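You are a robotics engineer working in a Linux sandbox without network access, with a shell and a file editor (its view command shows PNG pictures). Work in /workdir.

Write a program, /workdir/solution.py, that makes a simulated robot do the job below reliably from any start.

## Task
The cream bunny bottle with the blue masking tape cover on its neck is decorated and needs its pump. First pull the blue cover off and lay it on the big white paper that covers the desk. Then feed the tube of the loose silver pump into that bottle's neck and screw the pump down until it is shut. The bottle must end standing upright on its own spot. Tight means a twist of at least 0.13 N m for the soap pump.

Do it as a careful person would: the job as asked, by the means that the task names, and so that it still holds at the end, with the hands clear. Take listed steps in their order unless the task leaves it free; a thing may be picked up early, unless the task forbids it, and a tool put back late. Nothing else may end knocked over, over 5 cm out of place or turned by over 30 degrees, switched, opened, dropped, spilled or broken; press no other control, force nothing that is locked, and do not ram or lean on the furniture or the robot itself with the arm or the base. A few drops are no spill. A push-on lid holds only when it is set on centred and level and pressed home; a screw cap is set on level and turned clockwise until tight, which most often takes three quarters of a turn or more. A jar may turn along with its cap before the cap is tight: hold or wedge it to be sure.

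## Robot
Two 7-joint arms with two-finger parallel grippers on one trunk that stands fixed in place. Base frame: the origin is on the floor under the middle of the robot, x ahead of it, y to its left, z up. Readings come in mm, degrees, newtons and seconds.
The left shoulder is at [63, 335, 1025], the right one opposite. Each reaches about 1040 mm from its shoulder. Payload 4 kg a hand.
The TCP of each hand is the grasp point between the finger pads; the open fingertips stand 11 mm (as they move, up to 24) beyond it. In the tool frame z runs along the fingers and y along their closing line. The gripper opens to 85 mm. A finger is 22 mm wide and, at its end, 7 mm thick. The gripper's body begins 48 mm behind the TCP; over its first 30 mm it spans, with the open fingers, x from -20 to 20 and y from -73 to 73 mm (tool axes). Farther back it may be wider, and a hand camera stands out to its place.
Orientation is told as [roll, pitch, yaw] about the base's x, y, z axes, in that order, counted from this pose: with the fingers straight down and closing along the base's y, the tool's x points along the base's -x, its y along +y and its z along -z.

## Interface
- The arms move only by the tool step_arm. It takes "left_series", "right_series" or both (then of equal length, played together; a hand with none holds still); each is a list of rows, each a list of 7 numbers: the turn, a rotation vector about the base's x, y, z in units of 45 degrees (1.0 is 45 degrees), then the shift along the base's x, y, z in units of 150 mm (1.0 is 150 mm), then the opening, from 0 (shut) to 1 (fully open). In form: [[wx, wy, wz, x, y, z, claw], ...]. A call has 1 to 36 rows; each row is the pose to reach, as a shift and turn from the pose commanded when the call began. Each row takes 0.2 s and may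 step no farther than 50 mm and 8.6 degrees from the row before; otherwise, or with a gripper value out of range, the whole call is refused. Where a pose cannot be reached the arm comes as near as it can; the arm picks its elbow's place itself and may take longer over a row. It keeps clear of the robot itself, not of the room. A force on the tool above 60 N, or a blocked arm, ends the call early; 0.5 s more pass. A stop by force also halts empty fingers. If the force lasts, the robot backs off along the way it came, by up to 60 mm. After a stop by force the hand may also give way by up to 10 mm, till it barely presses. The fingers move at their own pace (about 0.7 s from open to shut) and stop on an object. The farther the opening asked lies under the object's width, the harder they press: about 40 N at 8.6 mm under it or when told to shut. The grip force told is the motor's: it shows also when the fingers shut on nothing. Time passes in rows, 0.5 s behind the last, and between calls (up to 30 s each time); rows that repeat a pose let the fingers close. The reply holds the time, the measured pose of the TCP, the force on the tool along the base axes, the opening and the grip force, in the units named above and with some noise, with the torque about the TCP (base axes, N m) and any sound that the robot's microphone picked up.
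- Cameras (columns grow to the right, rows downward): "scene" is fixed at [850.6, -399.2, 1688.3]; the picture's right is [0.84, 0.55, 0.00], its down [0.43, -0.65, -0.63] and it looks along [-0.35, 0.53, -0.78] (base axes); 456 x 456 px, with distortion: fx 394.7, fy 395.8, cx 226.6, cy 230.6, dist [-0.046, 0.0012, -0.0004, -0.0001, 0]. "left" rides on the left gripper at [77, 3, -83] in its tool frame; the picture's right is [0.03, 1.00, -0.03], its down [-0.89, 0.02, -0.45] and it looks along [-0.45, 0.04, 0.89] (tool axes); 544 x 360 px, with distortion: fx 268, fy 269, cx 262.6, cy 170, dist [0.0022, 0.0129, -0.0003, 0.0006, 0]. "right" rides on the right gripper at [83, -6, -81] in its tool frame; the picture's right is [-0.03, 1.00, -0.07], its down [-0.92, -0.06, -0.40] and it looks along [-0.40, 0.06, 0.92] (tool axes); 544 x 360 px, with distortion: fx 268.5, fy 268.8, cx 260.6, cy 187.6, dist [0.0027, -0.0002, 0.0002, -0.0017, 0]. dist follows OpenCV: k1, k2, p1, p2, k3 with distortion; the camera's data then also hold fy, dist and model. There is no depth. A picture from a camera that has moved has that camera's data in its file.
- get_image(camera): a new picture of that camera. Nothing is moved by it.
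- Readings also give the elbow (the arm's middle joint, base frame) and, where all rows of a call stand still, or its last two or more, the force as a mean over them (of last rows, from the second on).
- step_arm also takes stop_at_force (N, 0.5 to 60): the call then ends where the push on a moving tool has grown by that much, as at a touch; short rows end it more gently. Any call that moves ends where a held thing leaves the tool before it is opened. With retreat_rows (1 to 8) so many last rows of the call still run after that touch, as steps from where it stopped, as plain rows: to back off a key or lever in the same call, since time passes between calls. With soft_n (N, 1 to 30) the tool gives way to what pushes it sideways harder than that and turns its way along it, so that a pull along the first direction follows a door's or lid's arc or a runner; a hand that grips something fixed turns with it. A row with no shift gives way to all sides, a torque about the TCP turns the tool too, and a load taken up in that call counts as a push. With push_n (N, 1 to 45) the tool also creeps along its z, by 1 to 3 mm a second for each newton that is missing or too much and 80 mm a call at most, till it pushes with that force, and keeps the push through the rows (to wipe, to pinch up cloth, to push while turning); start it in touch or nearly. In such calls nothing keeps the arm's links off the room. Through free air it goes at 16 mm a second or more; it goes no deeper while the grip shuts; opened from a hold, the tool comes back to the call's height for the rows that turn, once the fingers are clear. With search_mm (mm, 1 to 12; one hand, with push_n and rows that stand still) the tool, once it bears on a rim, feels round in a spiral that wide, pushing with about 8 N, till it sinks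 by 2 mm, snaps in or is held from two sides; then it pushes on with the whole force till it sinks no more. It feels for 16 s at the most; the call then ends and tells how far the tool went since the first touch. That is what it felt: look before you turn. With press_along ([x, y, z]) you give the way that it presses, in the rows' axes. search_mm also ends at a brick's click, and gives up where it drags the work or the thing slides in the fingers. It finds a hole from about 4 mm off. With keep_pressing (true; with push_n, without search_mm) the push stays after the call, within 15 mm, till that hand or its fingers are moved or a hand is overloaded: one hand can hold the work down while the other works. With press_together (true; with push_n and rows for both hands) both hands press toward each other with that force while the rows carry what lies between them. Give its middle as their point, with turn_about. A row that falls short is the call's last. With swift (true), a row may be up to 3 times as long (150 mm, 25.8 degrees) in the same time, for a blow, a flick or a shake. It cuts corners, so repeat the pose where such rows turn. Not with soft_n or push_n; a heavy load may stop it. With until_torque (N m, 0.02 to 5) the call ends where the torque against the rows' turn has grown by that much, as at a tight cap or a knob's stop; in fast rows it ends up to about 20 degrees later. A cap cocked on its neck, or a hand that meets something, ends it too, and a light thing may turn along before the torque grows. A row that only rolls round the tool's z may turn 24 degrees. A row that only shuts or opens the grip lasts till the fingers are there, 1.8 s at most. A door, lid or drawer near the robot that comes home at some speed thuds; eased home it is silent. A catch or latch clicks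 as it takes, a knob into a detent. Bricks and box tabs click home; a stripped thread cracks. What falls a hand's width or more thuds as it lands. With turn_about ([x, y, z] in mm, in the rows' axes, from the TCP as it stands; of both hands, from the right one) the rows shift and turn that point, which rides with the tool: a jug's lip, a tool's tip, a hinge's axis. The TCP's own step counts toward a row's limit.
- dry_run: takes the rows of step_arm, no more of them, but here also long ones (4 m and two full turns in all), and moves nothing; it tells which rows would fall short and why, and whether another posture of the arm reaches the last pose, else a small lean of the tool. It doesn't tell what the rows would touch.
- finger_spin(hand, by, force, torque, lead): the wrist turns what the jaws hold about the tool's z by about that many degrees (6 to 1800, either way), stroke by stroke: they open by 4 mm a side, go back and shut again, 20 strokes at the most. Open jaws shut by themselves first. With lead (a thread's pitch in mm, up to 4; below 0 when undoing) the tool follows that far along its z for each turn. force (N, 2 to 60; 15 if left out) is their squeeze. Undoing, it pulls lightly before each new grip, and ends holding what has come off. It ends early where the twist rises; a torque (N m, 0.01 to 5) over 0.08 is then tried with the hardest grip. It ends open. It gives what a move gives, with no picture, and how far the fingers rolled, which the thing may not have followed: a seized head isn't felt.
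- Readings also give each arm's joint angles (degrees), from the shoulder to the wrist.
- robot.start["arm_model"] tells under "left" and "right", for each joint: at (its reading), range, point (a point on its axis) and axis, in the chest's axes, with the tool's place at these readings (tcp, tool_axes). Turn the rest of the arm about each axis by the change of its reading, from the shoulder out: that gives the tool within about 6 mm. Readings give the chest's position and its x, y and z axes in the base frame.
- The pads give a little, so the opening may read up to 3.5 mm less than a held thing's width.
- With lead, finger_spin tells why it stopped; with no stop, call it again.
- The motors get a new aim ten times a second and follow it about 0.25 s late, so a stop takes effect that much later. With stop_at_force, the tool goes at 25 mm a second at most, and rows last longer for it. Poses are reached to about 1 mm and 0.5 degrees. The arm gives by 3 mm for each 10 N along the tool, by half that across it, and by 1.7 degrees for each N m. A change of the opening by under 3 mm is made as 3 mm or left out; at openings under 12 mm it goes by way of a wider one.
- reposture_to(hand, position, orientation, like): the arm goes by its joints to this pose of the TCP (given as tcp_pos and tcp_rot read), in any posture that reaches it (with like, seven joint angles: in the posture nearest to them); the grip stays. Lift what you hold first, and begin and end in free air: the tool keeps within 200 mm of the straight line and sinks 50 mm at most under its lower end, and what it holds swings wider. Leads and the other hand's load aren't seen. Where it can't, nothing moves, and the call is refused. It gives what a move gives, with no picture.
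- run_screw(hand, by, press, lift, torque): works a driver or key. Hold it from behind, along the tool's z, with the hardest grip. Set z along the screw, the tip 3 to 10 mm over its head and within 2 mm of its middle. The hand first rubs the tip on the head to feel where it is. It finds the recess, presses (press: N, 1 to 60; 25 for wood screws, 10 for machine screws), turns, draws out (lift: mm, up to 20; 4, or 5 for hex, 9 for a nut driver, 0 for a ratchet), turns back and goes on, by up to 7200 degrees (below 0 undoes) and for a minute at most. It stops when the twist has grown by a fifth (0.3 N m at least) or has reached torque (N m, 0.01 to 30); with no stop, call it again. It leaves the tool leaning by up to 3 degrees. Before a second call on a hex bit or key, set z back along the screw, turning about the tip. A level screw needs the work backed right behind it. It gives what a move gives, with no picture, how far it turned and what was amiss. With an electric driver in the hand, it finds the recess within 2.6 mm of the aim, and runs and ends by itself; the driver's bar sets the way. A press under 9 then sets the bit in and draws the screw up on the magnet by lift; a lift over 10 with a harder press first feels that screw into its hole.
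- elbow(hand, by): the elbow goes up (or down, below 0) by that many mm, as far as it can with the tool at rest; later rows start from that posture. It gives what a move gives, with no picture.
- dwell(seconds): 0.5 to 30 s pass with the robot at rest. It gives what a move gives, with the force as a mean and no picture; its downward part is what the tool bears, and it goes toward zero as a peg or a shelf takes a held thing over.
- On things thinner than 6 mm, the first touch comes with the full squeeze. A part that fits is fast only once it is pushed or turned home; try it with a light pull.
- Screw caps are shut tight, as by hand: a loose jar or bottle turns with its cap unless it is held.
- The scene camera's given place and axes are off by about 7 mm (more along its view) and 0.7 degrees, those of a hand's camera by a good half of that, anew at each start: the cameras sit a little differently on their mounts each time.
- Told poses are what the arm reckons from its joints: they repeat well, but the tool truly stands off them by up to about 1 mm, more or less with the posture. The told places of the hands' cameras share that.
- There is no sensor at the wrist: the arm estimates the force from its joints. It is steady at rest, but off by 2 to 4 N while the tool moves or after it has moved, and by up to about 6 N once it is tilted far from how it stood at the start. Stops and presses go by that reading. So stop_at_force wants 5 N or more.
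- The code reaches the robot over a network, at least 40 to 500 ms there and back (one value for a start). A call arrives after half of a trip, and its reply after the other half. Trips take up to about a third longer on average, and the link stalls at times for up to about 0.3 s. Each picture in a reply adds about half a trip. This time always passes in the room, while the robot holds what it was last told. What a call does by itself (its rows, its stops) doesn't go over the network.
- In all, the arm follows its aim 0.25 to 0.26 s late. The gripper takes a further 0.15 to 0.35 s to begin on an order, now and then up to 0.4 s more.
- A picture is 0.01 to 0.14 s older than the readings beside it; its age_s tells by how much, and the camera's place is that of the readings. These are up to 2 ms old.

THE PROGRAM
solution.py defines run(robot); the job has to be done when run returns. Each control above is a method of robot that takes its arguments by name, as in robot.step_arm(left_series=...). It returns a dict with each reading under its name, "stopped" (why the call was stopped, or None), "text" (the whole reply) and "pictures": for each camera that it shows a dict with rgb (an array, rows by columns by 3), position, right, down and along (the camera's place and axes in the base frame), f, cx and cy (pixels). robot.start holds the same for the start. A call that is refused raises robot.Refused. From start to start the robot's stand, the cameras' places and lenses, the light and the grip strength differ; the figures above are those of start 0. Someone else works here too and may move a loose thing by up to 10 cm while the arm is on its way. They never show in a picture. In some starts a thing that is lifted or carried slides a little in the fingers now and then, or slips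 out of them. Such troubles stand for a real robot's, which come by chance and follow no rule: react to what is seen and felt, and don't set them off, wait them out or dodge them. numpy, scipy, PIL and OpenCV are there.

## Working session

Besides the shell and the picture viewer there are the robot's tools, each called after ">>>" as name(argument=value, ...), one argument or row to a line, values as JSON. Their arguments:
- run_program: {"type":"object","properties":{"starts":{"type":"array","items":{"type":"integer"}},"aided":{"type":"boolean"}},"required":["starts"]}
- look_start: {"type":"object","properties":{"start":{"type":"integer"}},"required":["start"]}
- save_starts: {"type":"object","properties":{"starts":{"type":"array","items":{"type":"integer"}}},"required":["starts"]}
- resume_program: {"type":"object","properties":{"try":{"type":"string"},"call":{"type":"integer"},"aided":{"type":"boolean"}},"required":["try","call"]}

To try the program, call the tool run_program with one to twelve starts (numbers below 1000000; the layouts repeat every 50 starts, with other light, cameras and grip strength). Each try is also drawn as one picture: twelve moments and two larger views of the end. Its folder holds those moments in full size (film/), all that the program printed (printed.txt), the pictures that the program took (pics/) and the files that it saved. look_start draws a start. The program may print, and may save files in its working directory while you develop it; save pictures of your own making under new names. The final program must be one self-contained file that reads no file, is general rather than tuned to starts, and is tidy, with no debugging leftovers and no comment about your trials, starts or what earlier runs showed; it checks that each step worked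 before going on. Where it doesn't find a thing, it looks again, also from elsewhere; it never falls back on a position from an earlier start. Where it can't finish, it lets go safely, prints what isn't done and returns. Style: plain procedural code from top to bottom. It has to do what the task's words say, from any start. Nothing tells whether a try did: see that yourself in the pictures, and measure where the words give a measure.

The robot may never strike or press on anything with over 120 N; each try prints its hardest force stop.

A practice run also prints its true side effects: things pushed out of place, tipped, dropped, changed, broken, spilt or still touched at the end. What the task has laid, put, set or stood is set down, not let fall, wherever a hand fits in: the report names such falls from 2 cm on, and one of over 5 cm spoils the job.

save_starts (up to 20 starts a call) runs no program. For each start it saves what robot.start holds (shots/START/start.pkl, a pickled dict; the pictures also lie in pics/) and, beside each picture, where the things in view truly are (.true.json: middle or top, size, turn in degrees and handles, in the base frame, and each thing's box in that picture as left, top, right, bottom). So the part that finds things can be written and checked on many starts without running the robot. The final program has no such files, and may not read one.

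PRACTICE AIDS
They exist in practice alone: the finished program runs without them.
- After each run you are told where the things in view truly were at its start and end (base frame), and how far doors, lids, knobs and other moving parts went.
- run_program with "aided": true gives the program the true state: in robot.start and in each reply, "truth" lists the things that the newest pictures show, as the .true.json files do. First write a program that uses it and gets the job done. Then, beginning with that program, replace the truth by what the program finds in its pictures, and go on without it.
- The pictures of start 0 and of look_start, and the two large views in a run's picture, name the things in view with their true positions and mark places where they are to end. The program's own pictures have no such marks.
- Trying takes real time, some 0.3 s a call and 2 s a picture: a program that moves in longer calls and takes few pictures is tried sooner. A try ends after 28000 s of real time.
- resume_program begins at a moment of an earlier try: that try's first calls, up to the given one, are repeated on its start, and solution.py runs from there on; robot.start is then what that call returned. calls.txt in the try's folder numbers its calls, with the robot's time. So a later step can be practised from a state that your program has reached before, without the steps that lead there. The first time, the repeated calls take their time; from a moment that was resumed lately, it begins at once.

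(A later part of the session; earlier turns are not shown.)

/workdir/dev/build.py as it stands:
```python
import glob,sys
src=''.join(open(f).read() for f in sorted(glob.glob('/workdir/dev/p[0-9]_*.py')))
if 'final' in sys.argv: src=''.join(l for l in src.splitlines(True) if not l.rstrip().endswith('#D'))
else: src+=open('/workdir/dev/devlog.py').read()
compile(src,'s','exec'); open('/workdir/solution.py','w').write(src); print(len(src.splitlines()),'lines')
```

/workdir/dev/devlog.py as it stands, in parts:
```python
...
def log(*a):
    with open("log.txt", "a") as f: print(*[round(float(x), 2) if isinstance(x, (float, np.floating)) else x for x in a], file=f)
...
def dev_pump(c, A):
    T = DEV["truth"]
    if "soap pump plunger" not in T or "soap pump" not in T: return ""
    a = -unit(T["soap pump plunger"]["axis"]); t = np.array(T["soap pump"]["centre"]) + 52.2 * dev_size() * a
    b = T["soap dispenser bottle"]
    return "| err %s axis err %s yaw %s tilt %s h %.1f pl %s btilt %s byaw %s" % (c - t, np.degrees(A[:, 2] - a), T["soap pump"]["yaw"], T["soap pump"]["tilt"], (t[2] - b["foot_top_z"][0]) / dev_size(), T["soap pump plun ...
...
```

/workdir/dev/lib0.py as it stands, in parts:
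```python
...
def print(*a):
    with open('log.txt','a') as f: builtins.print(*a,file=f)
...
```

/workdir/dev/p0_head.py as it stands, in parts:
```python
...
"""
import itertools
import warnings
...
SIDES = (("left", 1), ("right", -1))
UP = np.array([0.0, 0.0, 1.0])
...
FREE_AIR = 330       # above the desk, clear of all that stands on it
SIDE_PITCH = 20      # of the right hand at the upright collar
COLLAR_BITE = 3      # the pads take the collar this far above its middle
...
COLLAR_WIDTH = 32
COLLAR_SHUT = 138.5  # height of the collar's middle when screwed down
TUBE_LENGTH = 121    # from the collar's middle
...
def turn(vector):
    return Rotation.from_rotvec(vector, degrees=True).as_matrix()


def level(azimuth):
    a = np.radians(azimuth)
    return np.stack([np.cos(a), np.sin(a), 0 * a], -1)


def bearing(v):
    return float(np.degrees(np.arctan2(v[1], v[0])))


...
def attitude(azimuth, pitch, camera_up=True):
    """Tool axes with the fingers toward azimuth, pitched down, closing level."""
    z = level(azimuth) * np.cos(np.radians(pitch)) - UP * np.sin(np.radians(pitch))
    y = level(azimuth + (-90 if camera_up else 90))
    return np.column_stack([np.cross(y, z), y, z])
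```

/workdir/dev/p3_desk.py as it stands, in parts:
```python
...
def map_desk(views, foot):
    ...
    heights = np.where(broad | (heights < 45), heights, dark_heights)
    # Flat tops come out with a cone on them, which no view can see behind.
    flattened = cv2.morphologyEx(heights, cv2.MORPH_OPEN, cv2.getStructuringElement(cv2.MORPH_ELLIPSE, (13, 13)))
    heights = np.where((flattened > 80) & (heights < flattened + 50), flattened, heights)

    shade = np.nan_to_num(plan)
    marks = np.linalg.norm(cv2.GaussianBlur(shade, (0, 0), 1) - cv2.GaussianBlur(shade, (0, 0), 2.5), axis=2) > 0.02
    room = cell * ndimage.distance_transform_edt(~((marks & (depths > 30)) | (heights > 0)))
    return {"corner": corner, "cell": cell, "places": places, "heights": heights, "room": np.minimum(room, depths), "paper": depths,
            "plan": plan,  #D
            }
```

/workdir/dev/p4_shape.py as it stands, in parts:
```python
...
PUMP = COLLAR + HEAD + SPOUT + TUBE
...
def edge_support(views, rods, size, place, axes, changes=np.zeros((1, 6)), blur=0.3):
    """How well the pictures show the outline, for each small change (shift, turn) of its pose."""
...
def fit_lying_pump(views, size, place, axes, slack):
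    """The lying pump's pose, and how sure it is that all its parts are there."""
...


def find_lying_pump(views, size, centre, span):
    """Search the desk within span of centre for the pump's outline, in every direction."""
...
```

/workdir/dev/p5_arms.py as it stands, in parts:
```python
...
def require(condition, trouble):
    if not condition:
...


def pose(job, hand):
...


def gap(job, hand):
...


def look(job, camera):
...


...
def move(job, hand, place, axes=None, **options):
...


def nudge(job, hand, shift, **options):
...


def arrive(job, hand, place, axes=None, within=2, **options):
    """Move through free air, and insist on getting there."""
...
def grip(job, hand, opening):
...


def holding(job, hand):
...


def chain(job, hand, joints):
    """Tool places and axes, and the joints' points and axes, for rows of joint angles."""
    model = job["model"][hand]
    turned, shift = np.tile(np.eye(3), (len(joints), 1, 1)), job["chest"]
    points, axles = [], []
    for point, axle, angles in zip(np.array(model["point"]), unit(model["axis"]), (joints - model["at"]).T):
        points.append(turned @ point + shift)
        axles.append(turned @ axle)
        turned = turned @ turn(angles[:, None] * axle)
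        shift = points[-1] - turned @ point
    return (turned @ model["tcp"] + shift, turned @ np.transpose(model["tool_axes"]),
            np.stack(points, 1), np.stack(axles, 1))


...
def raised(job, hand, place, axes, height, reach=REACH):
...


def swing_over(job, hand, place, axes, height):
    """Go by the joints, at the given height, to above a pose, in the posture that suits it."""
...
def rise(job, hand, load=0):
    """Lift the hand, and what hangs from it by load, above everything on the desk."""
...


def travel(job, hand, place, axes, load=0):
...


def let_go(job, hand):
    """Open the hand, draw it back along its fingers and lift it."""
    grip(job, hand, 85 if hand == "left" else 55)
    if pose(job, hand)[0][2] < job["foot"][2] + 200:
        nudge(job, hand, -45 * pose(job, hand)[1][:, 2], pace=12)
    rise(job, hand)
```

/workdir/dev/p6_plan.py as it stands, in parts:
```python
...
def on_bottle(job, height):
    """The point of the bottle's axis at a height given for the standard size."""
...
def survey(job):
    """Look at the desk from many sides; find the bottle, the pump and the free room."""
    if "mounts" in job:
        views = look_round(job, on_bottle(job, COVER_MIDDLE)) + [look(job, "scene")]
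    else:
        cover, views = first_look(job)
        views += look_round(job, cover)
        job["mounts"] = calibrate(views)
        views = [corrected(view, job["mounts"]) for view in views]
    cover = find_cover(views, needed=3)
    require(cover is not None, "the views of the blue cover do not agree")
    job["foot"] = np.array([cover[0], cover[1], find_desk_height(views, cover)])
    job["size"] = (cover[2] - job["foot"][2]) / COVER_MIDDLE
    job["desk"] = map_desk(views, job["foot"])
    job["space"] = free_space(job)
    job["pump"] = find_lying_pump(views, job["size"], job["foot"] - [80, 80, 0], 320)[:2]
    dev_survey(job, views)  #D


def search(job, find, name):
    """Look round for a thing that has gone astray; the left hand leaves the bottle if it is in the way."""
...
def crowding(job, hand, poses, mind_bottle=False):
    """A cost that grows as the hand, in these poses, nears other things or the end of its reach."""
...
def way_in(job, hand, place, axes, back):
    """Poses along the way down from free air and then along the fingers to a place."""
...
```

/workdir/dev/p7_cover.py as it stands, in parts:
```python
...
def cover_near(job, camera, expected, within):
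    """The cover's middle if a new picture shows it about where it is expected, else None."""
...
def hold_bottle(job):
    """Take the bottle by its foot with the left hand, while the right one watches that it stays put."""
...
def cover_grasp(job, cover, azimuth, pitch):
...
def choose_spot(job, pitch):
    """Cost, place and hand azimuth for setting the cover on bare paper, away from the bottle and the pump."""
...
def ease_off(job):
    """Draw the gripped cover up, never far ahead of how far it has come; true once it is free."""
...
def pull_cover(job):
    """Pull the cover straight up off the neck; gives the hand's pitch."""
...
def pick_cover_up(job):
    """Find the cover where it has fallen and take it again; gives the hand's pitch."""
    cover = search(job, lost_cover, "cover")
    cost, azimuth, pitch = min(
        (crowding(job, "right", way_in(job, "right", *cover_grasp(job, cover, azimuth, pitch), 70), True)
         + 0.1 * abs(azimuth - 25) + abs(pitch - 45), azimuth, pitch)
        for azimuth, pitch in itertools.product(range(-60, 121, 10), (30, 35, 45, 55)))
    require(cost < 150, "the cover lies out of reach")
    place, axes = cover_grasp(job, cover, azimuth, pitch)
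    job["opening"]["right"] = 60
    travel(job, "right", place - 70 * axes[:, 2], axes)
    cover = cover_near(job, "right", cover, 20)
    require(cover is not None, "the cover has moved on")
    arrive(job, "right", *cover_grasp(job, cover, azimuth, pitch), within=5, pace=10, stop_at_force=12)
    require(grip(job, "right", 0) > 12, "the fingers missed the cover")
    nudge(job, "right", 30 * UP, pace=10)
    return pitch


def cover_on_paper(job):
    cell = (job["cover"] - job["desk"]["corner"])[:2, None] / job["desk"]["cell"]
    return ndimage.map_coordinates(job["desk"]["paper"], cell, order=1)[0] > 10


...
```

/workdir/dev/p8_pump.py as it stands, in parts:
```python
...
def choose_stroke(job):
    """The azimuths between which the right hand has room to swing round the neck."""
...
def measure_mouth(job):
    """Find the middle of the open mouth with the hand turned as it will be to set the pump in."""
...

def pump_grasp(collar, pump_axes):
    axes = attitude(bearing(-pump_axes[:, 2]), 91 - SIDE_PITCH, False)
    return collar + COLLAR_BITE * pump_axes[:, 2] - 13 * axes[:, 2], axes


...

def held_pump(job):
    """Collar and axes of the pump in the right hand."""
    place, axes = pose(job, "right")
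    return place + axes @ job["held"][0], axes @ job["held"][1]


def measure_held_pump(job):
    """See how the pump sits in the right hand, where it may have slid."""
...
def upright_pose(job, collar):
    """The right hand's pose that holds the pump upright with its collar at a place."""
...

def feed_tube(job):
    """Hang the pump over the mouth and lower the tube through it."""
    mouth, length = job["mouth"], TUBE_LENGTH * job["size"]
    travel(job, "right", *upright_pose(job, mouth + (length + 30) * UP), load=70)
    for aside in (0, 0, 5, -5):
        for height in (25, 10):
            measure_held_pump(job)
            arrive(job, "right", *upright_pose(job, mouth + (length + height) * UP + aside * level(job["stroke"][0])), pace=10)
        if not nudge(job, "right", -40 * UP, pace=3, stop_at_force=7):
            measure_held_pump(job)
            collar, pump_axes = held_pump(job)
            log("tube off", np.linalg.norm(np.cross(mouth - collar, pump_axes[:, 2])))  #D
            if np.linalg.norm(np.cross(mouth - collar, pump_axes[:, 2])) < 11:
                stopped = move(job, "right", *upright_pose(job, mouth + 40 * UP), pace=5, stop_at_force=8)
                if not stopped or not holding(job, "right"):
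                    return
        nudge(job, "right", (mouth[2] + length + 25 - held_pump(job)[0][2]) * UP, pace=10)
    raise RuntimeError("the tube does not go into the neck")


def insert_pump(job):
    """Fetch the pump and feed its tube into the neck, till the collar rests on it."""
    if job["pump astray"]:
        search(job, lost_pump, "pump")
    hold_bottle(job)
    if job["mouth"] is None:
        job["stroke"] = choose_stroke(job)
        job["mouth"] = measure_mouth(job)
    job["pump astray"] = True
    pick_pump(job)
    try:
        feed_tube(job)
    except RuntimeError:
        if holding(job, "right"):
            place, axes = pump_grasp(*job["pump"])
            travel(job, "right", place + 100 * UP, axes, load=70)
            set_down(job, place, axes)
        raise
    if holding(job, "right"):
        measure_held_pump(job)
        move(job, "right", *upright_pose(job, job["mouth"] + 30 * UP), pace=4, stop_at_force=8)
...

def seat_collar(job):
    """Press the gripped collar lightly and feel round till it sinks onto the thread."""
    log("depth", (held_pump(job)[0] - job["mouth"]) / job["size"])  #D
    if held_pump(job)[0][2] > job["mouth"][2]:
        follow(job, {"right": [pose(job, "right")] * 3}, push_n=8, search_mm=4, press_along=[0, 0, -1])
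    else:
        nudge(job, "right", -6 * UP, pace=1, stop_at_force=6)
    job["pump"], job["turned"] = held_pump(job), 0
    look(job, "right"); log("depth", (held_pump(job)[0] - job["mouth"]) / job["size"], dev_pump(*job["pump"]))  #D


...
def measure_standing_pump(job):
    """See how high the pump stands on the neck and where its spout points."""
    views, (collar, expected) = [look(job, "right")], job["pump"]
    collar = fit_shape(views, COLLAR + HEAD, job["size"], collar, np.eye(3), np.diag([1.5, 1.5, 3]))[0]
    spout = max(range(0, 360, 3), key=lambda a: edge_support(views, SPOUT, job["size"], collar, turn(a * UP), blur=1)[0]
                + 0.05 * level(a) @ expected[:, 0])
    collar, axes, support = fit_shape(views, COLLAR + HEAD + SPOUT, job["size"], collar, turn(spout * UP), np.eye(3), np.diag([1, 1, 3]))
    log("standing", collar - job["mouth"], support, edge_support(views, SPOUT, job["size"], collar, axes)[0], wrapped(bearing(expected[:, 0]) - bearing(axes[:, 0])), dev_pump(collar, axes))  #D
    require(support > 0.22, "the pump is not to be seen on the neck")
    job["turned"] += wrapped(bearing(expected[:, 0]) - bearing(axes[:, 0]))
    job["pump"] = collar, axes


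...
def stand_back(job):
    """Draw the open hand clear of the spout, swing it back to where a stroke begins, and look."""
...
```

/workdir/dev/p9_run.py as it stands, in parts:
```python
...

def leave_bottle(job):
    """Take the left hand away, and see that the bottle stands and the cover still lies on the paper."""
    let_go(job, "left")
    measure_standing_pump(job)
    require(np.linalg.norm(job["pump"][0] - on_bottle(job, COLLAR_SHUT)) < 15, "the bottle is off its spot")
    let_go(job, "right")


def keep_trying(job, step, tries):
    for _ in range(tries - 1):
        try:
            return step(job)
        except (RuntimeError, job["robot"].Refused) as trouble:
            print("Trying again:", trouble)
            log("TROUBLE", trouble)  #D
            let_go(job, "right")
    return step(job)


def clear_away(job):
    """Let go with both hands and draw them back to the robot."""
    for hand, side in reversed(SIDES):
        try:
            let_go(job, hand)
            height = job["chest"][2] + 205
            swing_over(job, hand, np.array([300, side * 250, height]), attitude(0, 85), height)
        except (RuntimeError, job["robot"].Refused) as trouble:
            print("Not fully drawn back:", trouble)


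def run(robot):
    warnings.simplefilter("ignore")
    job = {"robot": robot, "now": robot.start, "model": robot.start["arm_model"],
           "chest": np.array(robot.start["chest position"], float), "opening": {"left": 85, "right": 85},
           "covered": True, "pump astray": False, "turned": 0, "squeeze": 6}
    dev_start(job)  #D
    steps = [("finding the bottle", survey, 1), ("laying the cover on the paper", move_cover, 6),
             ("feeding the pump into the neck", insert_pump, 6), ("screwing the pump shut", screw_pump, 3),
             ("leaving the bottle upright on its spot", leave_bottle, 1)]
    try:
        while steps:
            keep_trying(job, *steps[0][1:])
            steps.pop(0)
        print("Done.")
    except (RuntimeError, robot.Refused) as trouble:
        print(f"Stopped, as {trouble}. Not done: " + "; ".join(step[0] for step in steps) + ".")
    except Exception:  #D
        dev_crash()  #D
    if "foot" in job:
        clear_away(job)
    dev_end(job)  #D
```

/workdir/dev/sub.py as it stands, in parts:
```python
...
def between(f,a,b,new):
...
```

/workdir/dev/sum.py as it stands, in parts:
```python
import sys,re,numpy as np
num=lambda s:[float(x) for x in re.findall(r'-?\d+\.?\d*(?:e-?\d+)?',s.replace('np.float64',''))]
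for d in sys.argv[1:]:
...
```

```bash
cd /workdir && mkdir -p dev/bak019 && cp dev/p*.py dev/bak019/ && cat > /tmp/ed.py <<'E'
import sys; sys.path.insert(0,'/workdir/dev'); from sub import *
D='/workdir/dev/'
sub(D+'p0_head.py','import itertools','import contextlib\nimport itertools')
sub(D+'p3_desk.py','''    return {"corner": corner, "cell": cell, "places": places, "heights": heights, "room": np.minimum(room, depths), "paper": depths,
            "plan": plan,  #D
            }''','''    return {"corner": corner, "cell": cell, "places": places, "heights": heights,
            "plan": plan,  #D
            "room": np.minimum(room, depths), "paper": depths}''')
sub(D+'p5_arms.py','''def chain(job''','''def release(job, hand):
    """Open by degrees, so that no finger drags the thing along."""
    if holding(job, hand):
        for _ in range(2):
            grip(job, hand, min(85, gap(job, hand) + 4))
    grip(job, hand, 85 if hand == "left" else 55)


def chain(job''','''    grip(job, hand, 85 if hand == "left" else 55)
    if pose(job, hand)[0][2] < job["foot"][2] + 200:
        nudge(job, hand, -45 *''','''    release(job, hand)
    if pose(job, hand)[0][2] < job["foot"][2] + 220:
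        nudge(job, hand, -55 *''')
sub(D+'p7_cover.py','''    nudge(job, "right", 30 * UP, pace=10)
    return pitch''','''    require(ease_off(job), "the cover slipped out of the fingers")
    return pitch''')
between(D+'p7_cover.py','def cover_on_paper',None,'''def on_paper(job, place):
    cell = (place - job["desk"]["corner"])[:2, None] / job["desk"]["cell"]
    return ndimage.map_coordinates(job["desk"]["paper"], cell, order=1)[0] > 10


def set_down(job, name):
    """Lower what the right hand holds onto its resting place, and leave it there."""
    place, axes = job["rest"]
    for height in (60, 16):
        arrive(job, "right", place + height * UP, axes, pace=20)
        require(holding(job, "right"), f"the {name} slipped out of the fingers")
    move(job, "right", place - 12 * UP, axes, pace=1.5, stop_at_force=7)
    require(holding(job, "right"), f"the {name} slipped out of the fingers")
    release(job, "right")
    job["rest"] = None
    nudge(job, "right", 50 * UP, pace=15)


def move_cover(job):
    """Take the cover, from the neck or from where it fell, and lay it on the paper."""
    pitch = pull_cover(job) if job["covered"] else pick_cover_up(job)
    _, spot, azimuth = choose_spot(job, pitch)
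    log("spot", _, spot - job["foot"], azimuth)  #D
    here = pose(job, "right")[0]
    place, axes = job["rest"] = cover_grasp(job, spot, azimuth, pitch)
    above = raised(job, "right", place, axes, here[2])
    if crowding(job, "right", [(each, axes) for each in np.linspace(here, above, 6)], here[2] < spot[2] + 100) > 10:
        travel(job, "right", place + 60 * UP, axes)
    else:
        arrive(job, "right", above, axes, pace=25)
    set_down(job, "cover")
    seen = cover_near(job, "right", spot, 40)
    require(seen is not None and on_paper(job, seen), "the cover did not stay on the paper")
    job["cover"] = seen


def check_cover(job):
    """See that the cover still lies on the paper, and lay it there again if not."""
    rise(job, "right")
    swing_over(job, "right", job["cover"] - 200 * level(45), attitude(45, 45), job["foot"][2] + FREE_AIR)
    seen = cover_near(job, "right", job["cover"], 120)
    if seen is None or not on_paper(job, seen):
        move_cover(job)


''')
between(D+'p8_pump.py','def pump_grasp','def held_pump','''def pump_grasp(collar, pump_axes, pitch=91 - SIDE_PITCH, camera_up=False):
    """The right hand's pose at the lying collar; by default such that the pump can be set in."""
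    axes = attitude(bearing(-pump_axes[:, 2]), pitch, camera_up)
    return collar + COLLAR_BITE * pump_axes[:, 2] - 13 * axes[:, 2], axes


def pick_cost(job, *grasp):
    return crowding(job, "right", way_in(job, "right", *pump_grasp(*grasp), 0), True)


def lost_pump(job, views):
    collar, pump_axes, support = find_lying_pump(views, job["size"], job["foot"] - [80, 80, 0], 380)
    log("lost pump", support, dev_pump(collar, pump_axes))  #D
    if support < 0.2:
        return None
    job["pump"] = collar, pump_axes
    return collar


def pick_pump(job, *style):
    """Take the lying pump by its collar, looking again on the way down, and lift it."""
    job["opening"]["right"], views = 60, []
    place, axes = pump_grasp(*job["pump"], *style)
    log("pick", pick_cost(job, *job["pump"], *style), style)  #D
    travel(job, "right", raised(job, "right", place, axes, place[2] + 150), axes)
    for height in (60, 20, 0):
        views = views[-1:] + [look(job, "right")]
        collar, pump_axes, support = fit_lying_pump(views, job["size"], *job["pump"], 2)
        log("pump seen", collar - job["pump"][0], support, edge_support(views[-1:], PUMP, job["size"], collar, pump_axes)[0], dev_pump(collar, pump_axes))  #D
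        require(support > 0.2 and edge_support(views[-1:], PUMP, job["size"], collar, pump_axes)[0] > 0.25,
                "the pump is not where it lay")
        job["pump"] = collar, pump_axes
        place, axes = pump_grasp(collar, pump_axes, *style)
        arrive(job, "right", place + height * UP, axes, pace=10, stop_at_force=14)
    job["collar width"] = grip(job, "right", 0)
    require(abs(job["collar width"] - COLLAR_WIDTH * job["size"]) < 4, "the fingers missed the pump's collar")
    place, axes = job["rest"] = pose(job, "right")
    job["held"] = (collar - place) @ axes * [1, 0, 1], axes.T @ pump_axes
    nudge(job, "right", 60 * UP, pace=12)


def fetch_pump(job):
    """Carry a pump that lies awkwardly back to where it lay at first."""
    collar, pump_axes = job["pump"]
    home, home_axes = job["pump home"]
    choices = []
    for style, askew in itertools.product([(pitch, True) for pitch in range(45, 106, 15)]
                                          + [(pitch, False) for pitch in range(75, 136, 15)], range(-90, 91, 15)):
        goal = home, turn((bearing(home_axes[:, 2]) + askew - bearing(pump_axes[:, 2])) * UP) @ pump_axes
        cost = pick_cost(job, collar, pump_axes, *style) + pick_cost(job, *goal, *style)
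        if cost < 150:
            choices.append((cost + 0.1 * pick_cost(job, *goal) + 0.3 * abs(askew), style, goal))
    require(choices, "the pump lies out of reach")
    _, style, goal = min(choices, key=lambda choice: choice[0])
    pick_pump(job, *style)
    place, axes = job["rest"] = pump_grasp(*goal, *style)
    travel(job, "right", place + 60 * UP, axes)
    set_down(job, "pump")
    job["pump"] = goal


''')
between(D+'p8_pump.py','def feed_tube','def seat_collar','''def feed_tube(job):
    """Hang the pump over the mouth and lower the tube through it."""
    mouth, length = job["mouth"], TUBE_LENGTH * job["size"]
    travel(job, "right", *upright_pose(job, mouth + (length + 30) * UP), load=70)
    for aside in np.outer([0, 0, 5, -5], level(job["stroke"][0])):
        for height in (25, 10):
            measure_held_pump(job)
            arrive(job, "right", *upright_pose(job, mouth + (length + height) * UP + aside), pace=10)
        if not nudge(job, "right", -40 * UP, pace=3, stop_at_force=7):
            measure_held_pump(job)
            collar, pump_axes = held_pump(job)
            inside = np.linalg.norm(np.cross(mouth - collar, pump_axes[:, 2])) < 11
            log("tube off", np.linalg.norm(np.cross(mouth - collar, pump_axes[:, 2])))  #D
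            if inside and not move(job, "right", *upright_pose(job, mouth + 40 * UP), pace=5, stop_at_force=8):
                return
        nudge(job, "right", (mouth[2] + length + 25 - held_pump(job)[0][2]) * UP, pace=10)
    raise RuntimeError("the tube does not go into the neck")


def pump_on_neck(job):
    """Look whether a pump that has left the fingers stands in the neck."""
    job["pump"] = job["mouth"], np.eye(3)
    with contextlib.suppress(RuntimeError):
        stand_back(job)
        job["turned"] = 0
        return True
    rise(job, "right")
    return False


def insert_pump(job):
    """Fetch the pump and feed its tube into the neck, till the collar rests on it."""
    if job["pump is"] == "taken" and pump_on_neck(job):
        return
    if job["pump is"] != "as found":
        job["pump is"] = "astray"
        search(job, lost_pump, "pump")
        if pick_cost(job, *job["pump"]) > 60 or not holding(job, "left"):
            fetch_pump(job)
    hold_bottle(job)
    if job["mouth"] is None:
        job["stroke"] = choose_stroke(job)
        job["mouth"] = measure_mouth(job)
    job["pump is"] = "astray"
    pick_pump(job)
    job["pump is"] = "taken"
    feed_tube(job)
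    job["rest"] = upright_pose(job, job["mouth"])
    measure_held_pump(job)
    for height, pace in ((30, 4), (-8, 1.5)):
        move(job, "right", *upright_pose(job, job["mouth"] + height * UP), pace=pace, stop_at_force=7)
        require(holding(job, "right"), "the pump slipped out of the fingers")
    job["rest"] = None
    seat_collar(job)


''')
sub(D+'p6_plan.py','''    job["pump"] = find_lying_pump(views, job["size"], job["foot"] - [80, 80, 0], 320)[:2]''','''    job["pump"] = job["pump home"] = find_lying_pump(views, job["size"], job["foot"] - [80, 80, 0], 320)[:2]''')
between(D+'p9_run.py','def leave_bottle','def run','''def leave_bottle(job):
    """Take the left hand away, and see that the bottle stands on its spot."""
    let_go(job, "left")
    measure_standing_pump(job)
    require(np.linalg.norm(job["pump"][0] - on_bottle(job, COLLAR_SHUT)) < 15, "the bottle is off its spot")


def free_right_hand(job):
    """Put down what the right hand still carries, and take the hand away."""
    if job["rest"] is not None and holding(job, "right"):
        place, axes = job["rest"]
        if np.linalg.norm((pose(job, "right")[0] - place)[:2]) > 15:
            with contextlib.suppress(RuntimeError, job["robot"].Refused):
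                travel(job, "right", place + 60 * UP, axes, load=70)
        nudge(job, "right", (place[2] - 12 - pose(job, "right")[0][2]) * UP, pace=2, stop_at_force=7)
    job["rest"] = None
    let_go(job, "right")


def keep_trying(job, step, tries):
    for _ in range(tries - 1):
        try:
            return step(job)
        except (RuntimeError, job["robot"].Refused) as trouble:
            print("Trying again, as", trouble)
            log("TROUBLE", trouble)  #D
        free_right_hand(job)
    return step(job)


def clear_away(job):
    """Let go with both hands and draw them back to the robot."""
    free_right_hand(job)
    let_go(job, "left")
    height = job["chest"][2] + 205
    for hand, side in reversed(SIDES):
        with contextlib.suppress(RuntimeError, job["robot"].Refused):
            swing_over(job, hand, np.array([300, side * 250, height]), attitude(0, 85), height)


''')
sub(D+'p9_run.py','"pump astray": False,','"pump is": "as found", "rest": None,','''leave_bottle, 1)]''','''leave_bottle, 1), ("keeping the cover on the paper", check_cover, 3)]''')
E
python3 /tmp/ed.py && python3 dev/build.py && grep -h "^pick" runs/01[89]*/log.txt | tr '\n' ' '
```

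```text
1353 lines
pick 23.46 pick 13.01 pick 0.0 pick 134.29 pick 21.73 pick 0.0 pick 0.0 pick 0.0 pick 0.0 pick 0.0 pick 7.74 pick 0.0 pick 43.6 pick 0.0 pick 16.59 pick 0.0 pick 6.43 pick 0.0 pick 17.29 pick 8.63 
```

```bash
cd /workdir && cat > /tmp/ed.py <<'E'
import sys; sys.path.insert(0,'/workdir/dev'); from sub import *
D='/workdir/dev/'
sub(D+'p8_pump.py','''        if pick_cost(job, *job["pump"]) > 60 or not''','''        if pick_cost(job, *job["pump"]) > pick_cost(job, *job["pump home"]) + 60 or not''',
'''        if cost < 150:
            choices''','''        if cost < pick_cost(job, home, home_axes) + 150:
            choices''',
'''    require(holding(job, "right"), "the pump slipped out of the fingers")
    place, axes = pose(job, "right")
    views, (collar''','''    require(abs(gap(job, "right") - job["collar width"]) < 5, "the pump's collar slipped out of the fingers")
    place, axes = pose(job, "right")
    views, (collar''','support > 0.22, "the pump is not to be seen','support > 0.33, "the pump is not to be seen')
E
python3 /tmp/ed.py; cat > dev/faults.py <<'E'

# dev-only fault injection: checks the recovery code
import os
def pick_fault():
    for k in FAULTS:
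        try: os.mkdir('/tmp/fault_%s' % k); return k.rstrip('0123456789')
        except FileExistsError: pass
def wrap(name, before=None, after=None, nth=1):
    f = globals()[name]; n = [0]
    def g(job, *a, **k):
        n[0] += 1; me = n[0]
        if before and me == nth: before(job)
        r = f(job, *a, **k)
        if after and me == nth: after(job)
        return r
    globals()[name] = g
def drop(job):
    log("TROUBLE injected drop at", pose(job, "right")[0] - job["foot"]); grip(job, "right", 60); grip(job, "right", 0)
run0 = run
def run(robot):
    k = pick_fault(); print("FAULT", k); log("TROUBLE fault", k)
    if k == 'pumpmoved': wrap('pick_pump', before=lambda j: j.update(pump=(j["pump"][0] + [-40, 60, 0], turn(15 * UP) @ j["pump"][1])))
    if k == 'pumpnudged': wrap('pick_pump', before=lambda j: j.update(pump=(j["pump"][0] + 14 * j["pump"][1][:, 2] * [1, 1, 0], j["pump"][1])))
    if k == 'bottlemoved': wrap('hold_bottle', before=lambda j: j.update(foot=j["foot"] + [40, -50, 0]))
    if k == 'covertop': wrap('pull_cover', after=lambda j: (nudge(j, "right", np.array([-10, -25., 0])), drop(j)))
    if k == 'coverspot': wrap('set_down', before=drop)
    if k == 'pumplow': wrap('feed_tube', before=drop)
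    if k == 'pumphigh': wrap('feed_tube', before=lambda j: (nudge(j, "right", 150 * UP), drop(j)))
    if k == 'pumpturned': wrap('feed_tube', before=lambda j: (move(j, "right", pose(j, "right")[0] + [-50, 0, -30], turn(120 * UP) @ pose(j, "right")[1]), drop(j)))
    if k == 'pumpover': wrap('measure_held_pump', before=drop, nth=2)
    if k == 'pumpbeside': wrap('measure_held_pump', before=lambda j: (nudge(j, "right", np.array([-60, -80., 0])), drop(j)), nth=1)
    if k == 'pumpin': wrap('measure_held_pump', before=drop, nth=3)
    run0(robot)
E
rm -rf /tmp/fault_*; python3 dev/build.py && cat dev/faults.py >> solution.py && echo "FAULTS='pumpmoved pumpnudged bottlemoved covertop coverspot pumplow pumphigh pumpturned pumpover pumpbeside pumpin covertop2'.split()" >> solution.py
```

```text
1353 lines
```

>>> run_program(
  starts=[64,65,66,67,68,69,70,71,72,73,74,75],
  aided=true,
)

```text
start 64: the program ran to its end; ended at 865 s after 419 calls; force stops 0; side effects: dispenser/tape broken; dispenser/tape was dropped, not set down; picture: runs/022_start64/film.png
truly, at the start (base frame, mm): soap dispenser bottle middle [797.0, 47.0, 781.0], turned -89.0 degrees; funnel middle [533.0, -346.0, 766.0], turned 19.0 degrees; soap pump plunger middle [649.0, -133.0, 725.0], slid to -0.0 (shut 0.0, open 11.0); kitchen roll middle [608.0, 65.0, 818.0], turned -89.0 degrees; soap pump middle [734.0, -128.0, 725.0], turned -86.0 degrees; masking tape cover middle [797.0, 47.0, 845.0], turned -89.0 degrees
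truly, at the end (base frame, mm): soap dispenser bottle middle [798.0, 46.0, 781.0], turned -88.0 degrees
truly, parts that move: soap pump plunger slides from 0 (shut) to 11 (open) mm: -0 at the start, -0 to -0 on the way, -0 at the end
FAULT coverspot
Trying again, as the cover slipped out of the fingers
Trying again, as the cover did not stay on the paper
Trying again, as the cover is nowhere to be seen
Trying again, as the cover is nowhere to be seen
Trying again, as the cover is nowhere to be seen
Stopped, as the cover is nowhere to be seen. Not done: laying the cover on the paper; feeding the pump into the neck; screwing the pump shut; leaving the bottle upright on its spot; keeping the cover on the paper.

start 65: the program ran to its end; ended at 586 s after 259 calls; force stops 0; side effects: none; picture: runs/022_start65/film.png
truly, at the start (base frame, mm): soap dispenser bottle middle [841.0, -22.0, 899.0], turned -94.0 degrees; kitchen roll middle [518.0, -372.0, 941.0], turned -152.0 degrees; soap pump plunger middle [648.0, -218.0, 833.0], slid to -0.0 (shut 0.0, open 13.0); soap pump middle [747.0, -227.0, 834.0], turned -94.0 degrees
truly, at the end (base frame, mm): soap dispenser bottle middle [841.0, -22.0, 899.0], turned -95.0 degrees; kitchen roll middle [518.0, -372.0, 941.0], turned -152.0 degrees
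truly, parts that move: soap pump plunger slides from 0 (shut) to 13 (open) mm: -0 at the start, -0 to -0 on the way, -0 at the end; ink pad lid turns from 0 (shut) to 180 (open) degrees: 180 at the start, 180 to 180 on the way, 180 at the end
FAULT bottlemoved
The pump is shut after 362 degrees, with 1.19 N m.
Done.

start 66: the program ran to its end; ended at 642 s after 264 calls; force stops 0; side effects: none; picture: runs/022_start66/film.png
truly, at the start (base frame, mm): soap dispenser bottle middle [838.0, 160.0, 779.0], turned -87.0 degrees; wood stain jar lid middle [756.0, -182.0, 815.0], turned 19.0 degrees; glitter jar lid middle [589.0, 104.0, 819.0], turned -104.0 degrees; wood stain jar middle [756.0, -182.0, 764.0], turned 19.0 degrees; glitter jar middle [589.0, 104.0, 766.0], turned -104.0 degrees; soap pump plunger middle [696.0, -25.0, 723.0], slid to -0.0 (shut 0.0, open 11.0); soap pump middle [781.0, -17.0, 723.0], turned -85.0 degrees; flat paintbrush middle [726.0, 312.0, 713.0], turned 49.0 degrees; wooden gift tag middle [760.0, -433.0, 711.0], turned 3.0 degrees
truly, at the end (base frame, mm): soap dispenser bottle middle [838.0, 159.0, 779.0], turned -87.0 degrees
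truly, parts that move: soap pump plunger slides from 0 (shut) to 11 (open) mm: -0 at the start, -0 to -0 on the way, -0 at the end; ink pad lid turns from 0 (shut) to 180 (open) degrees: 180 at the start, 180 to 180 on the way, 180 at the end
FAULT pumphigh
Trying again, as the pump's collar slipped out of the fingers
The pump is shut after 359 degrees, with 1.28 N m.
Done.

start 67: the program ran to its end; ended at 484 s after 249 calls; force stops 0; side effects: dispenser/tape broken; dispenser/tape was dropped, not set down; picture: runs/022_start67/film.png
truly, at the start (base frame, mm): soap dispenser bottle middle [779.0, 181.0, 872.0], turned -85.0 degrees; masking tape cover middle [779.0, 181.0, 944.0], turned -85.0 degrees; flat paintbrush middle [686.0, 329.0, 797.0], turned -61.0 degrees; soap pump plunger middle [624.0, -35.0, 808.0], slid to -0.0 (shut 0.0, open 13.0); soap pump middle [720.0, -28.0, 809.0], turned -85.0 degrees
truly, at the end (base frame, mm): soap dispenser bottle middle [777.0, 180.0, 872.0], turned -86.0 degrees
truly, parts that move: soap pump plunger slides from 0 (shut) to 13 (open) mm: -0 at the start, -0 to -0 on the way, -0 at the end
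FAULT covertop
Trying again, as the cover slipped out of the fingers
The pump is shut after 361 degrees, with 0.61 N m.
Done.

start 68: the program ran to its end; ended at 1018 s after 437 calls; force stops 0; side effects: pump was dropped, not set down; dispenser/tape was dropped, not set down; picture: runs/022_start68/film.png
truly, at the start (base frame, mm): soap dispenser bottle middle [817.0, 77.0, 878.0], turned -93.0 degrees; frog money bank middle [559.0, -306.0, 852.0], turned -105.0 degrees; soap pump plunger middle [634.0, -116.0, 814.0], slid to -0.0 (shut 0.0, open 13.0); soap pump middle [730.0, -122.0, 815.0], turned -93.0 degrees; masking tape cover middle [817.0, 77.0, 950.0], turned -93.0 degrees; flat paintbrush middle [771.0, 316.0, 803.0], turned 18.0 degrees
truly, at the end (base frame, mm): soap dispenser bottle middle [817.0, 76.0, 878.0], turned -93.0 degrees
truly, parts that move: soap pump plunger slides from 0 (shut) to 13 (open) mm: -0 at the start, -0 to -0 on the way, -0 at the end
FAULT pumpbeside
Trying again, as the pump's collar slipped out of the fingers
Trying again, as the pump is nowhere to be seen
Trying again, as the pump is nowhere to be seen
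Trying again, as the pump is nowhere to be seen
Trying again, as the pump is nowhere to be seen
Stopped, as the pump is nowhere to be seen. Not done: feeding the pump into the neck; screwing the pump shut; leaving the bottle upright on its spot; keeping the cover on the paper.

start 69: the program ran to its end; ended at 526 s after 299 calls; force stops 0; side effects: dispenser/tape broken; dispenser/tape was dropped, not set down; picture: runs/022_start69/film.png
truly, at the start (base frame, mm): soap dispenser bottle middle [817.0, 3.0, 890.0], turned -92.0 degrees; wood stain jar lid middle [596.0, 28.0, 932.0], turned -152.0 degrees; wood stain jar middle [596.0, 28.0, 873.0], turned -152.0 degrees; soap pump plunger middle [636.0, -195.0, 826.0], slid to -0.0 (shut 0.0, open 13.0); masking tape cover middle [817.0, 3.0, 963.0], turned -92.0 degrees; soap pump middle [733.0, -199.0, 827.0], turned -92.0 degrees
truly, at the end (base frame, mm): soap dispenser bottle middle [817.0, 3.0, 890.0], turned -92.0 degrees
truly, parts that move: soap pump plunger slides from 0 (shut) to 13 (open) mm: -0 at the start, -0 to -0 on the way, -0 at the end
FAULT covertop
Trying again, as the cover slipped out of the fingers
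Trying again, as the cover did not stay on the paper
Trying again, as the cover did not stay on the paper
Trying again, as the cover did not stay on the paper
Trying again, as the cover did not stay on the paper
Stopped, as the cover did not stay on the paper. Not done: laying the cover on the paper; feeding the pump into the neck; screwing the pump shut; leaving the bottle upright on its spot; keeping the cover on the paper.

start 70: the program ran to its end; ended at 648 s after 277 calls; force stops 0; side effects: none; picture: runs/022_start70/film.png
truly, at the start (base frame, mm): soap dispenser bottle middle [776.0, 60.0, 801.0], turned -94.0 degrees; soap pump plunger middle [607.0, -115.0, 742.0], slid to -0.0 (shut 0.0, open 12.0); soap pump middle [695.0, -121.0, 743.0], turned -93.0 degrees; masking tape cover middle [776.0, 60.0, 866.0], turned -94.0 degrees
truly, at the end (base frame, mm): soap dispenser bottle middle [777.0, 63.0, 801.0], turned -95.0 degrees
truly, parts that move: soap pump plunger slides from 0 (shut) to 12 (open) mm: -0 at the start, -0 to -0 on the way, -0 at the end; ink pad lid turns from 0 (shut) to 180 (open) degrees: 180 at the start, 180 to 180 on the way, 180 at the end
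FAULT pumpin
Trying again, as the pump's collar slipped out of the fingers
The pump is shut after 362 degrees, with 0.54 N m.
Done.

start 71: the program ran to its end; ended at 1035 s after 459 calls; force stops 0; side effects: none; picture: runs/022_start71/film.png
truly, at the start (base frame, mm): soap dispenser bottle middle [792.0, 2.0, 780.0], turned -97.0 degrees; soap pump plunger middle [618.0, -160.0, 723.0], slid to -0.0 (shut 0.0, open 11.0); soap pump middle [703.0, -171.0, 724.0], turned -97.0 degrees; masking tape cover middle [792.0, 2.0, 844.0], turned -97.0 degrees; flat paintbrush middle [775.0, 246.0, 713.0], turned 22.0 degrees
truly, at the end (base frame, mm): soap dispenser bottle middle [793.0, 2.0, 780.0], turned -97.0 degrees
truly, parts that move: soap pump plunger slides from 0 (shut) to 11 (open) mm: -0 at the start, -0 to -0 on the way, -0 at the end; ink pad lid turns from 0 (shut) to 180 (open) degrees: 180 at the start, 180 to 180 on the way, 180 at the end
FAULT pumpover
Trying again, as the pump's collar slipped out of the fingers
Trying again, as the pump is nowhere to be seen
Trying again, as the pump is nowhere to be seen
Trying again, as the pump is nowhere to be seen
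Trying again, as the pump is nowhere to be seen
Stopped, as the pump is nowhere to be seen. Not done: feeding the pump into the neck; screwing the pump shut; leaving the bottle upright on its spot; keeping the cover on the paper.

start 72: the program ran to its end; ended at 594 s after 306 calls; force stops 0; side effects: dispenser/tape broken; picture: runs/022_start72/film.png
truly, at the start (base frame, mm): soap dispenser bottle middle [790.0, 40.0, 800.0], turned -96.0 degrees; kitchen roll middle [528.0, -304.0, 838.0], turned 117.0 degrees; glitter jar lid middle [585.0, 48.0, 837.0], turned -69.0 degrees; glitter jar middle [585.0, 48.0, 784.0], turned -69.0 degrees; soap pump plunger middle [614.0, -129.0, 742.0], slid to -0.0 (shut 0.0, open 12.0); soap pump middle [702.0, -138.0, 742.0], turned -95.0 degrees
truly, at the end (base frame, mm): soap dispenser bottle middle [792.0, 42.0, 800.0], turned -98.0 degrees
truly, parts that move: soap pump plunger slides from 0 (shut) to 12 (open) mm: -0 at the start, -0 to -0 on the way, -0 at the end
FAULT pumpmoved
Trying again, as the cover did not come off in the fingers
Trying again, as the cover did not stay on the paper
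Trying again, as the cover has moved on
Trying again, as the cover has moved on
Trying again, as the cover has moved on
Stopped, as the cover has moved on. Not done: laying the cover on the paper; feeding the pump into the neck; screwing the pump shut; leaving the bottle upright on its spot; keeping the cover on the paper.

start 73: the program ran to its end; ended at 1004 s after 464 calls; force stops 0; side effects: none; picture: runs/022_start73/film.png
truly, at the start (base frame, mm): soap dispenser bottle middle [809.0, 8.0, 803.0], turned -94.0 degrees; glitter jar lid middle [634.0, -8.0, 851.0], turned 82.0 degrees; glitter jar middle [634.0, -8.0, 793.0], turned 82.0 degrees; soap pump plunger middle [639.0, -166.0, 745.0], slid to -0.0 (shut 0.0, open 12.0); funnel middle [670.0, -382.0, 792.0], turned -145.0 degrees; masking tape cover middle [809.0, 8.0, 869.0], turned -94.0 degrees; soap pump middle [727.0, -173.0, 745.0], turned -94.0 degrees; flat paintbrush middle [811.0, 174.0, 734.0], turned -17.0 degrees
truly, at the end (base frame, mm): soap dispenser bottle middle [808.0, 8.0, 803.0], turned -94.0 degrees
truly, parts that move: soap pump plunger slides from 0 (shut) to 12 (open) mm: -0 at the start, -0 to -0 on the way, -0 at the end
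FAULT pumplow
Trying again, as the pump's collar slipped out of the fingers
Trying again, as the pump is nowhere to be seen
Trying again, as the pump is nowhere to be seen
Trying again, as the pump is nowhere to be seen
Trying again, as the pump is nowhere to be seen
Stopped, as the pump is nowhere to be seen. Not done: feeding the pump into the neck; screwing the pump shut; leaving the bottle upright on its spot; keeping the cover on the paper.

start 74: the program ran to its end; ended at 511 s after 267 calls; force stops 0; side effects: none; picture: runs/022_start74/film.png
truly, at the start (base frame, mm): soap dispenser bottle middle [838.0, -34.0, 767.0], turned -96.0 degrees; glitter jar lid middle [580.0, -10.0, 809.0], turned 139.0 degrees; wood stain jar lid middle [560.0, -149.0, 812.0], turned -21.0 degrees; glitter jar middle [580.0, -10.0, 755.0], turned 139.0 degrees; wood stain jar middle [560.0, -149.0, 756.0], turned -21.0 degrees; masking tape cover middle [838.0, -34.0, 830.0], turned -96.0 degrees; soap pump plunger middle [669.0, -192.0, 711.0], slid to -0.0 (shut 0.0, open 11.0); flat paintbrush middle [806.0, 120.0, 701.0], turned 5.0 degrees; soap pump middle [754.0, -200.0, 711.0], turned -94.0 degrees
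truly, at the end (base frame, mm): soap dispenser bottle middle [837.0, -32.0, 767.0], turned -97.0 degrees
truly, parts that move: soap pump plunger slides from 0 (shut) to 11 (open) mm: -0 at the start, -0 to -0 on the way, -0 at the end
FAULT pumpturned
Trying again, as the pump's collar slipped out of the fingers
The pump is shut after 362 degrees, with 0.48 N m.
Done.

start 75: the program ran to its end; ended at 658 s after 336 calls; force stops 0; side effects: none; picture: runs/022_start75/film.png
truly, at the start (base frame, mm): soap dispenser bottle middle [839.0, 37.0, 800.0], turned -93.0 degrees; wood stain jar lid middle [668.0, 41.0, 833.0], turned 161.0 degrees; wood stain jar middle [668.0, 41.0, 782.0], turned 161.0 degrees; soap pump plunger middle [672.0, -140.0, 742.0], slid to -0.0 (shut 0.0, open 11.0)
truly, at the end (base frame, mm): soap dispenser bottle middle [838.0, 37.0, 800.0], turned -95.0 degrees
truly, parts that move: soap pump plunger slides from 0 (shut) to 11 (open) mm: -0 at the start, -0 to -0 on the way, -0 at the end; ink pad lid turns from 0 (shut) to 180 (open) degrees: 180 at the start, 180 to 180 on the way, 180 at the end
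FAULT pumpnudged
Trying again, as the pump is not where it lay
The pump is shut after 363 degrees, with 0.75 N m.
Done.
```

```bash
cd /workdir && show(){ awk "/$2/{f=1} f{print; n++} n>=$3{exit}" runs/$1/log.txt | sed -e 's/ q \[.*//' -e 's/  */ /g' -e 's/np.float64//g' | cut -c1-150; }; show 022_start68 "^cover \\\\(" 42; echo; show 022_start72 "^cover \\\\(" 100 | grep -v view
```

```text
awk: cmd. line:1: error: unbalanced (: /^cover \\(/
awk: cmd. line:1: error: unbalanced (: /^cover \\(/
```

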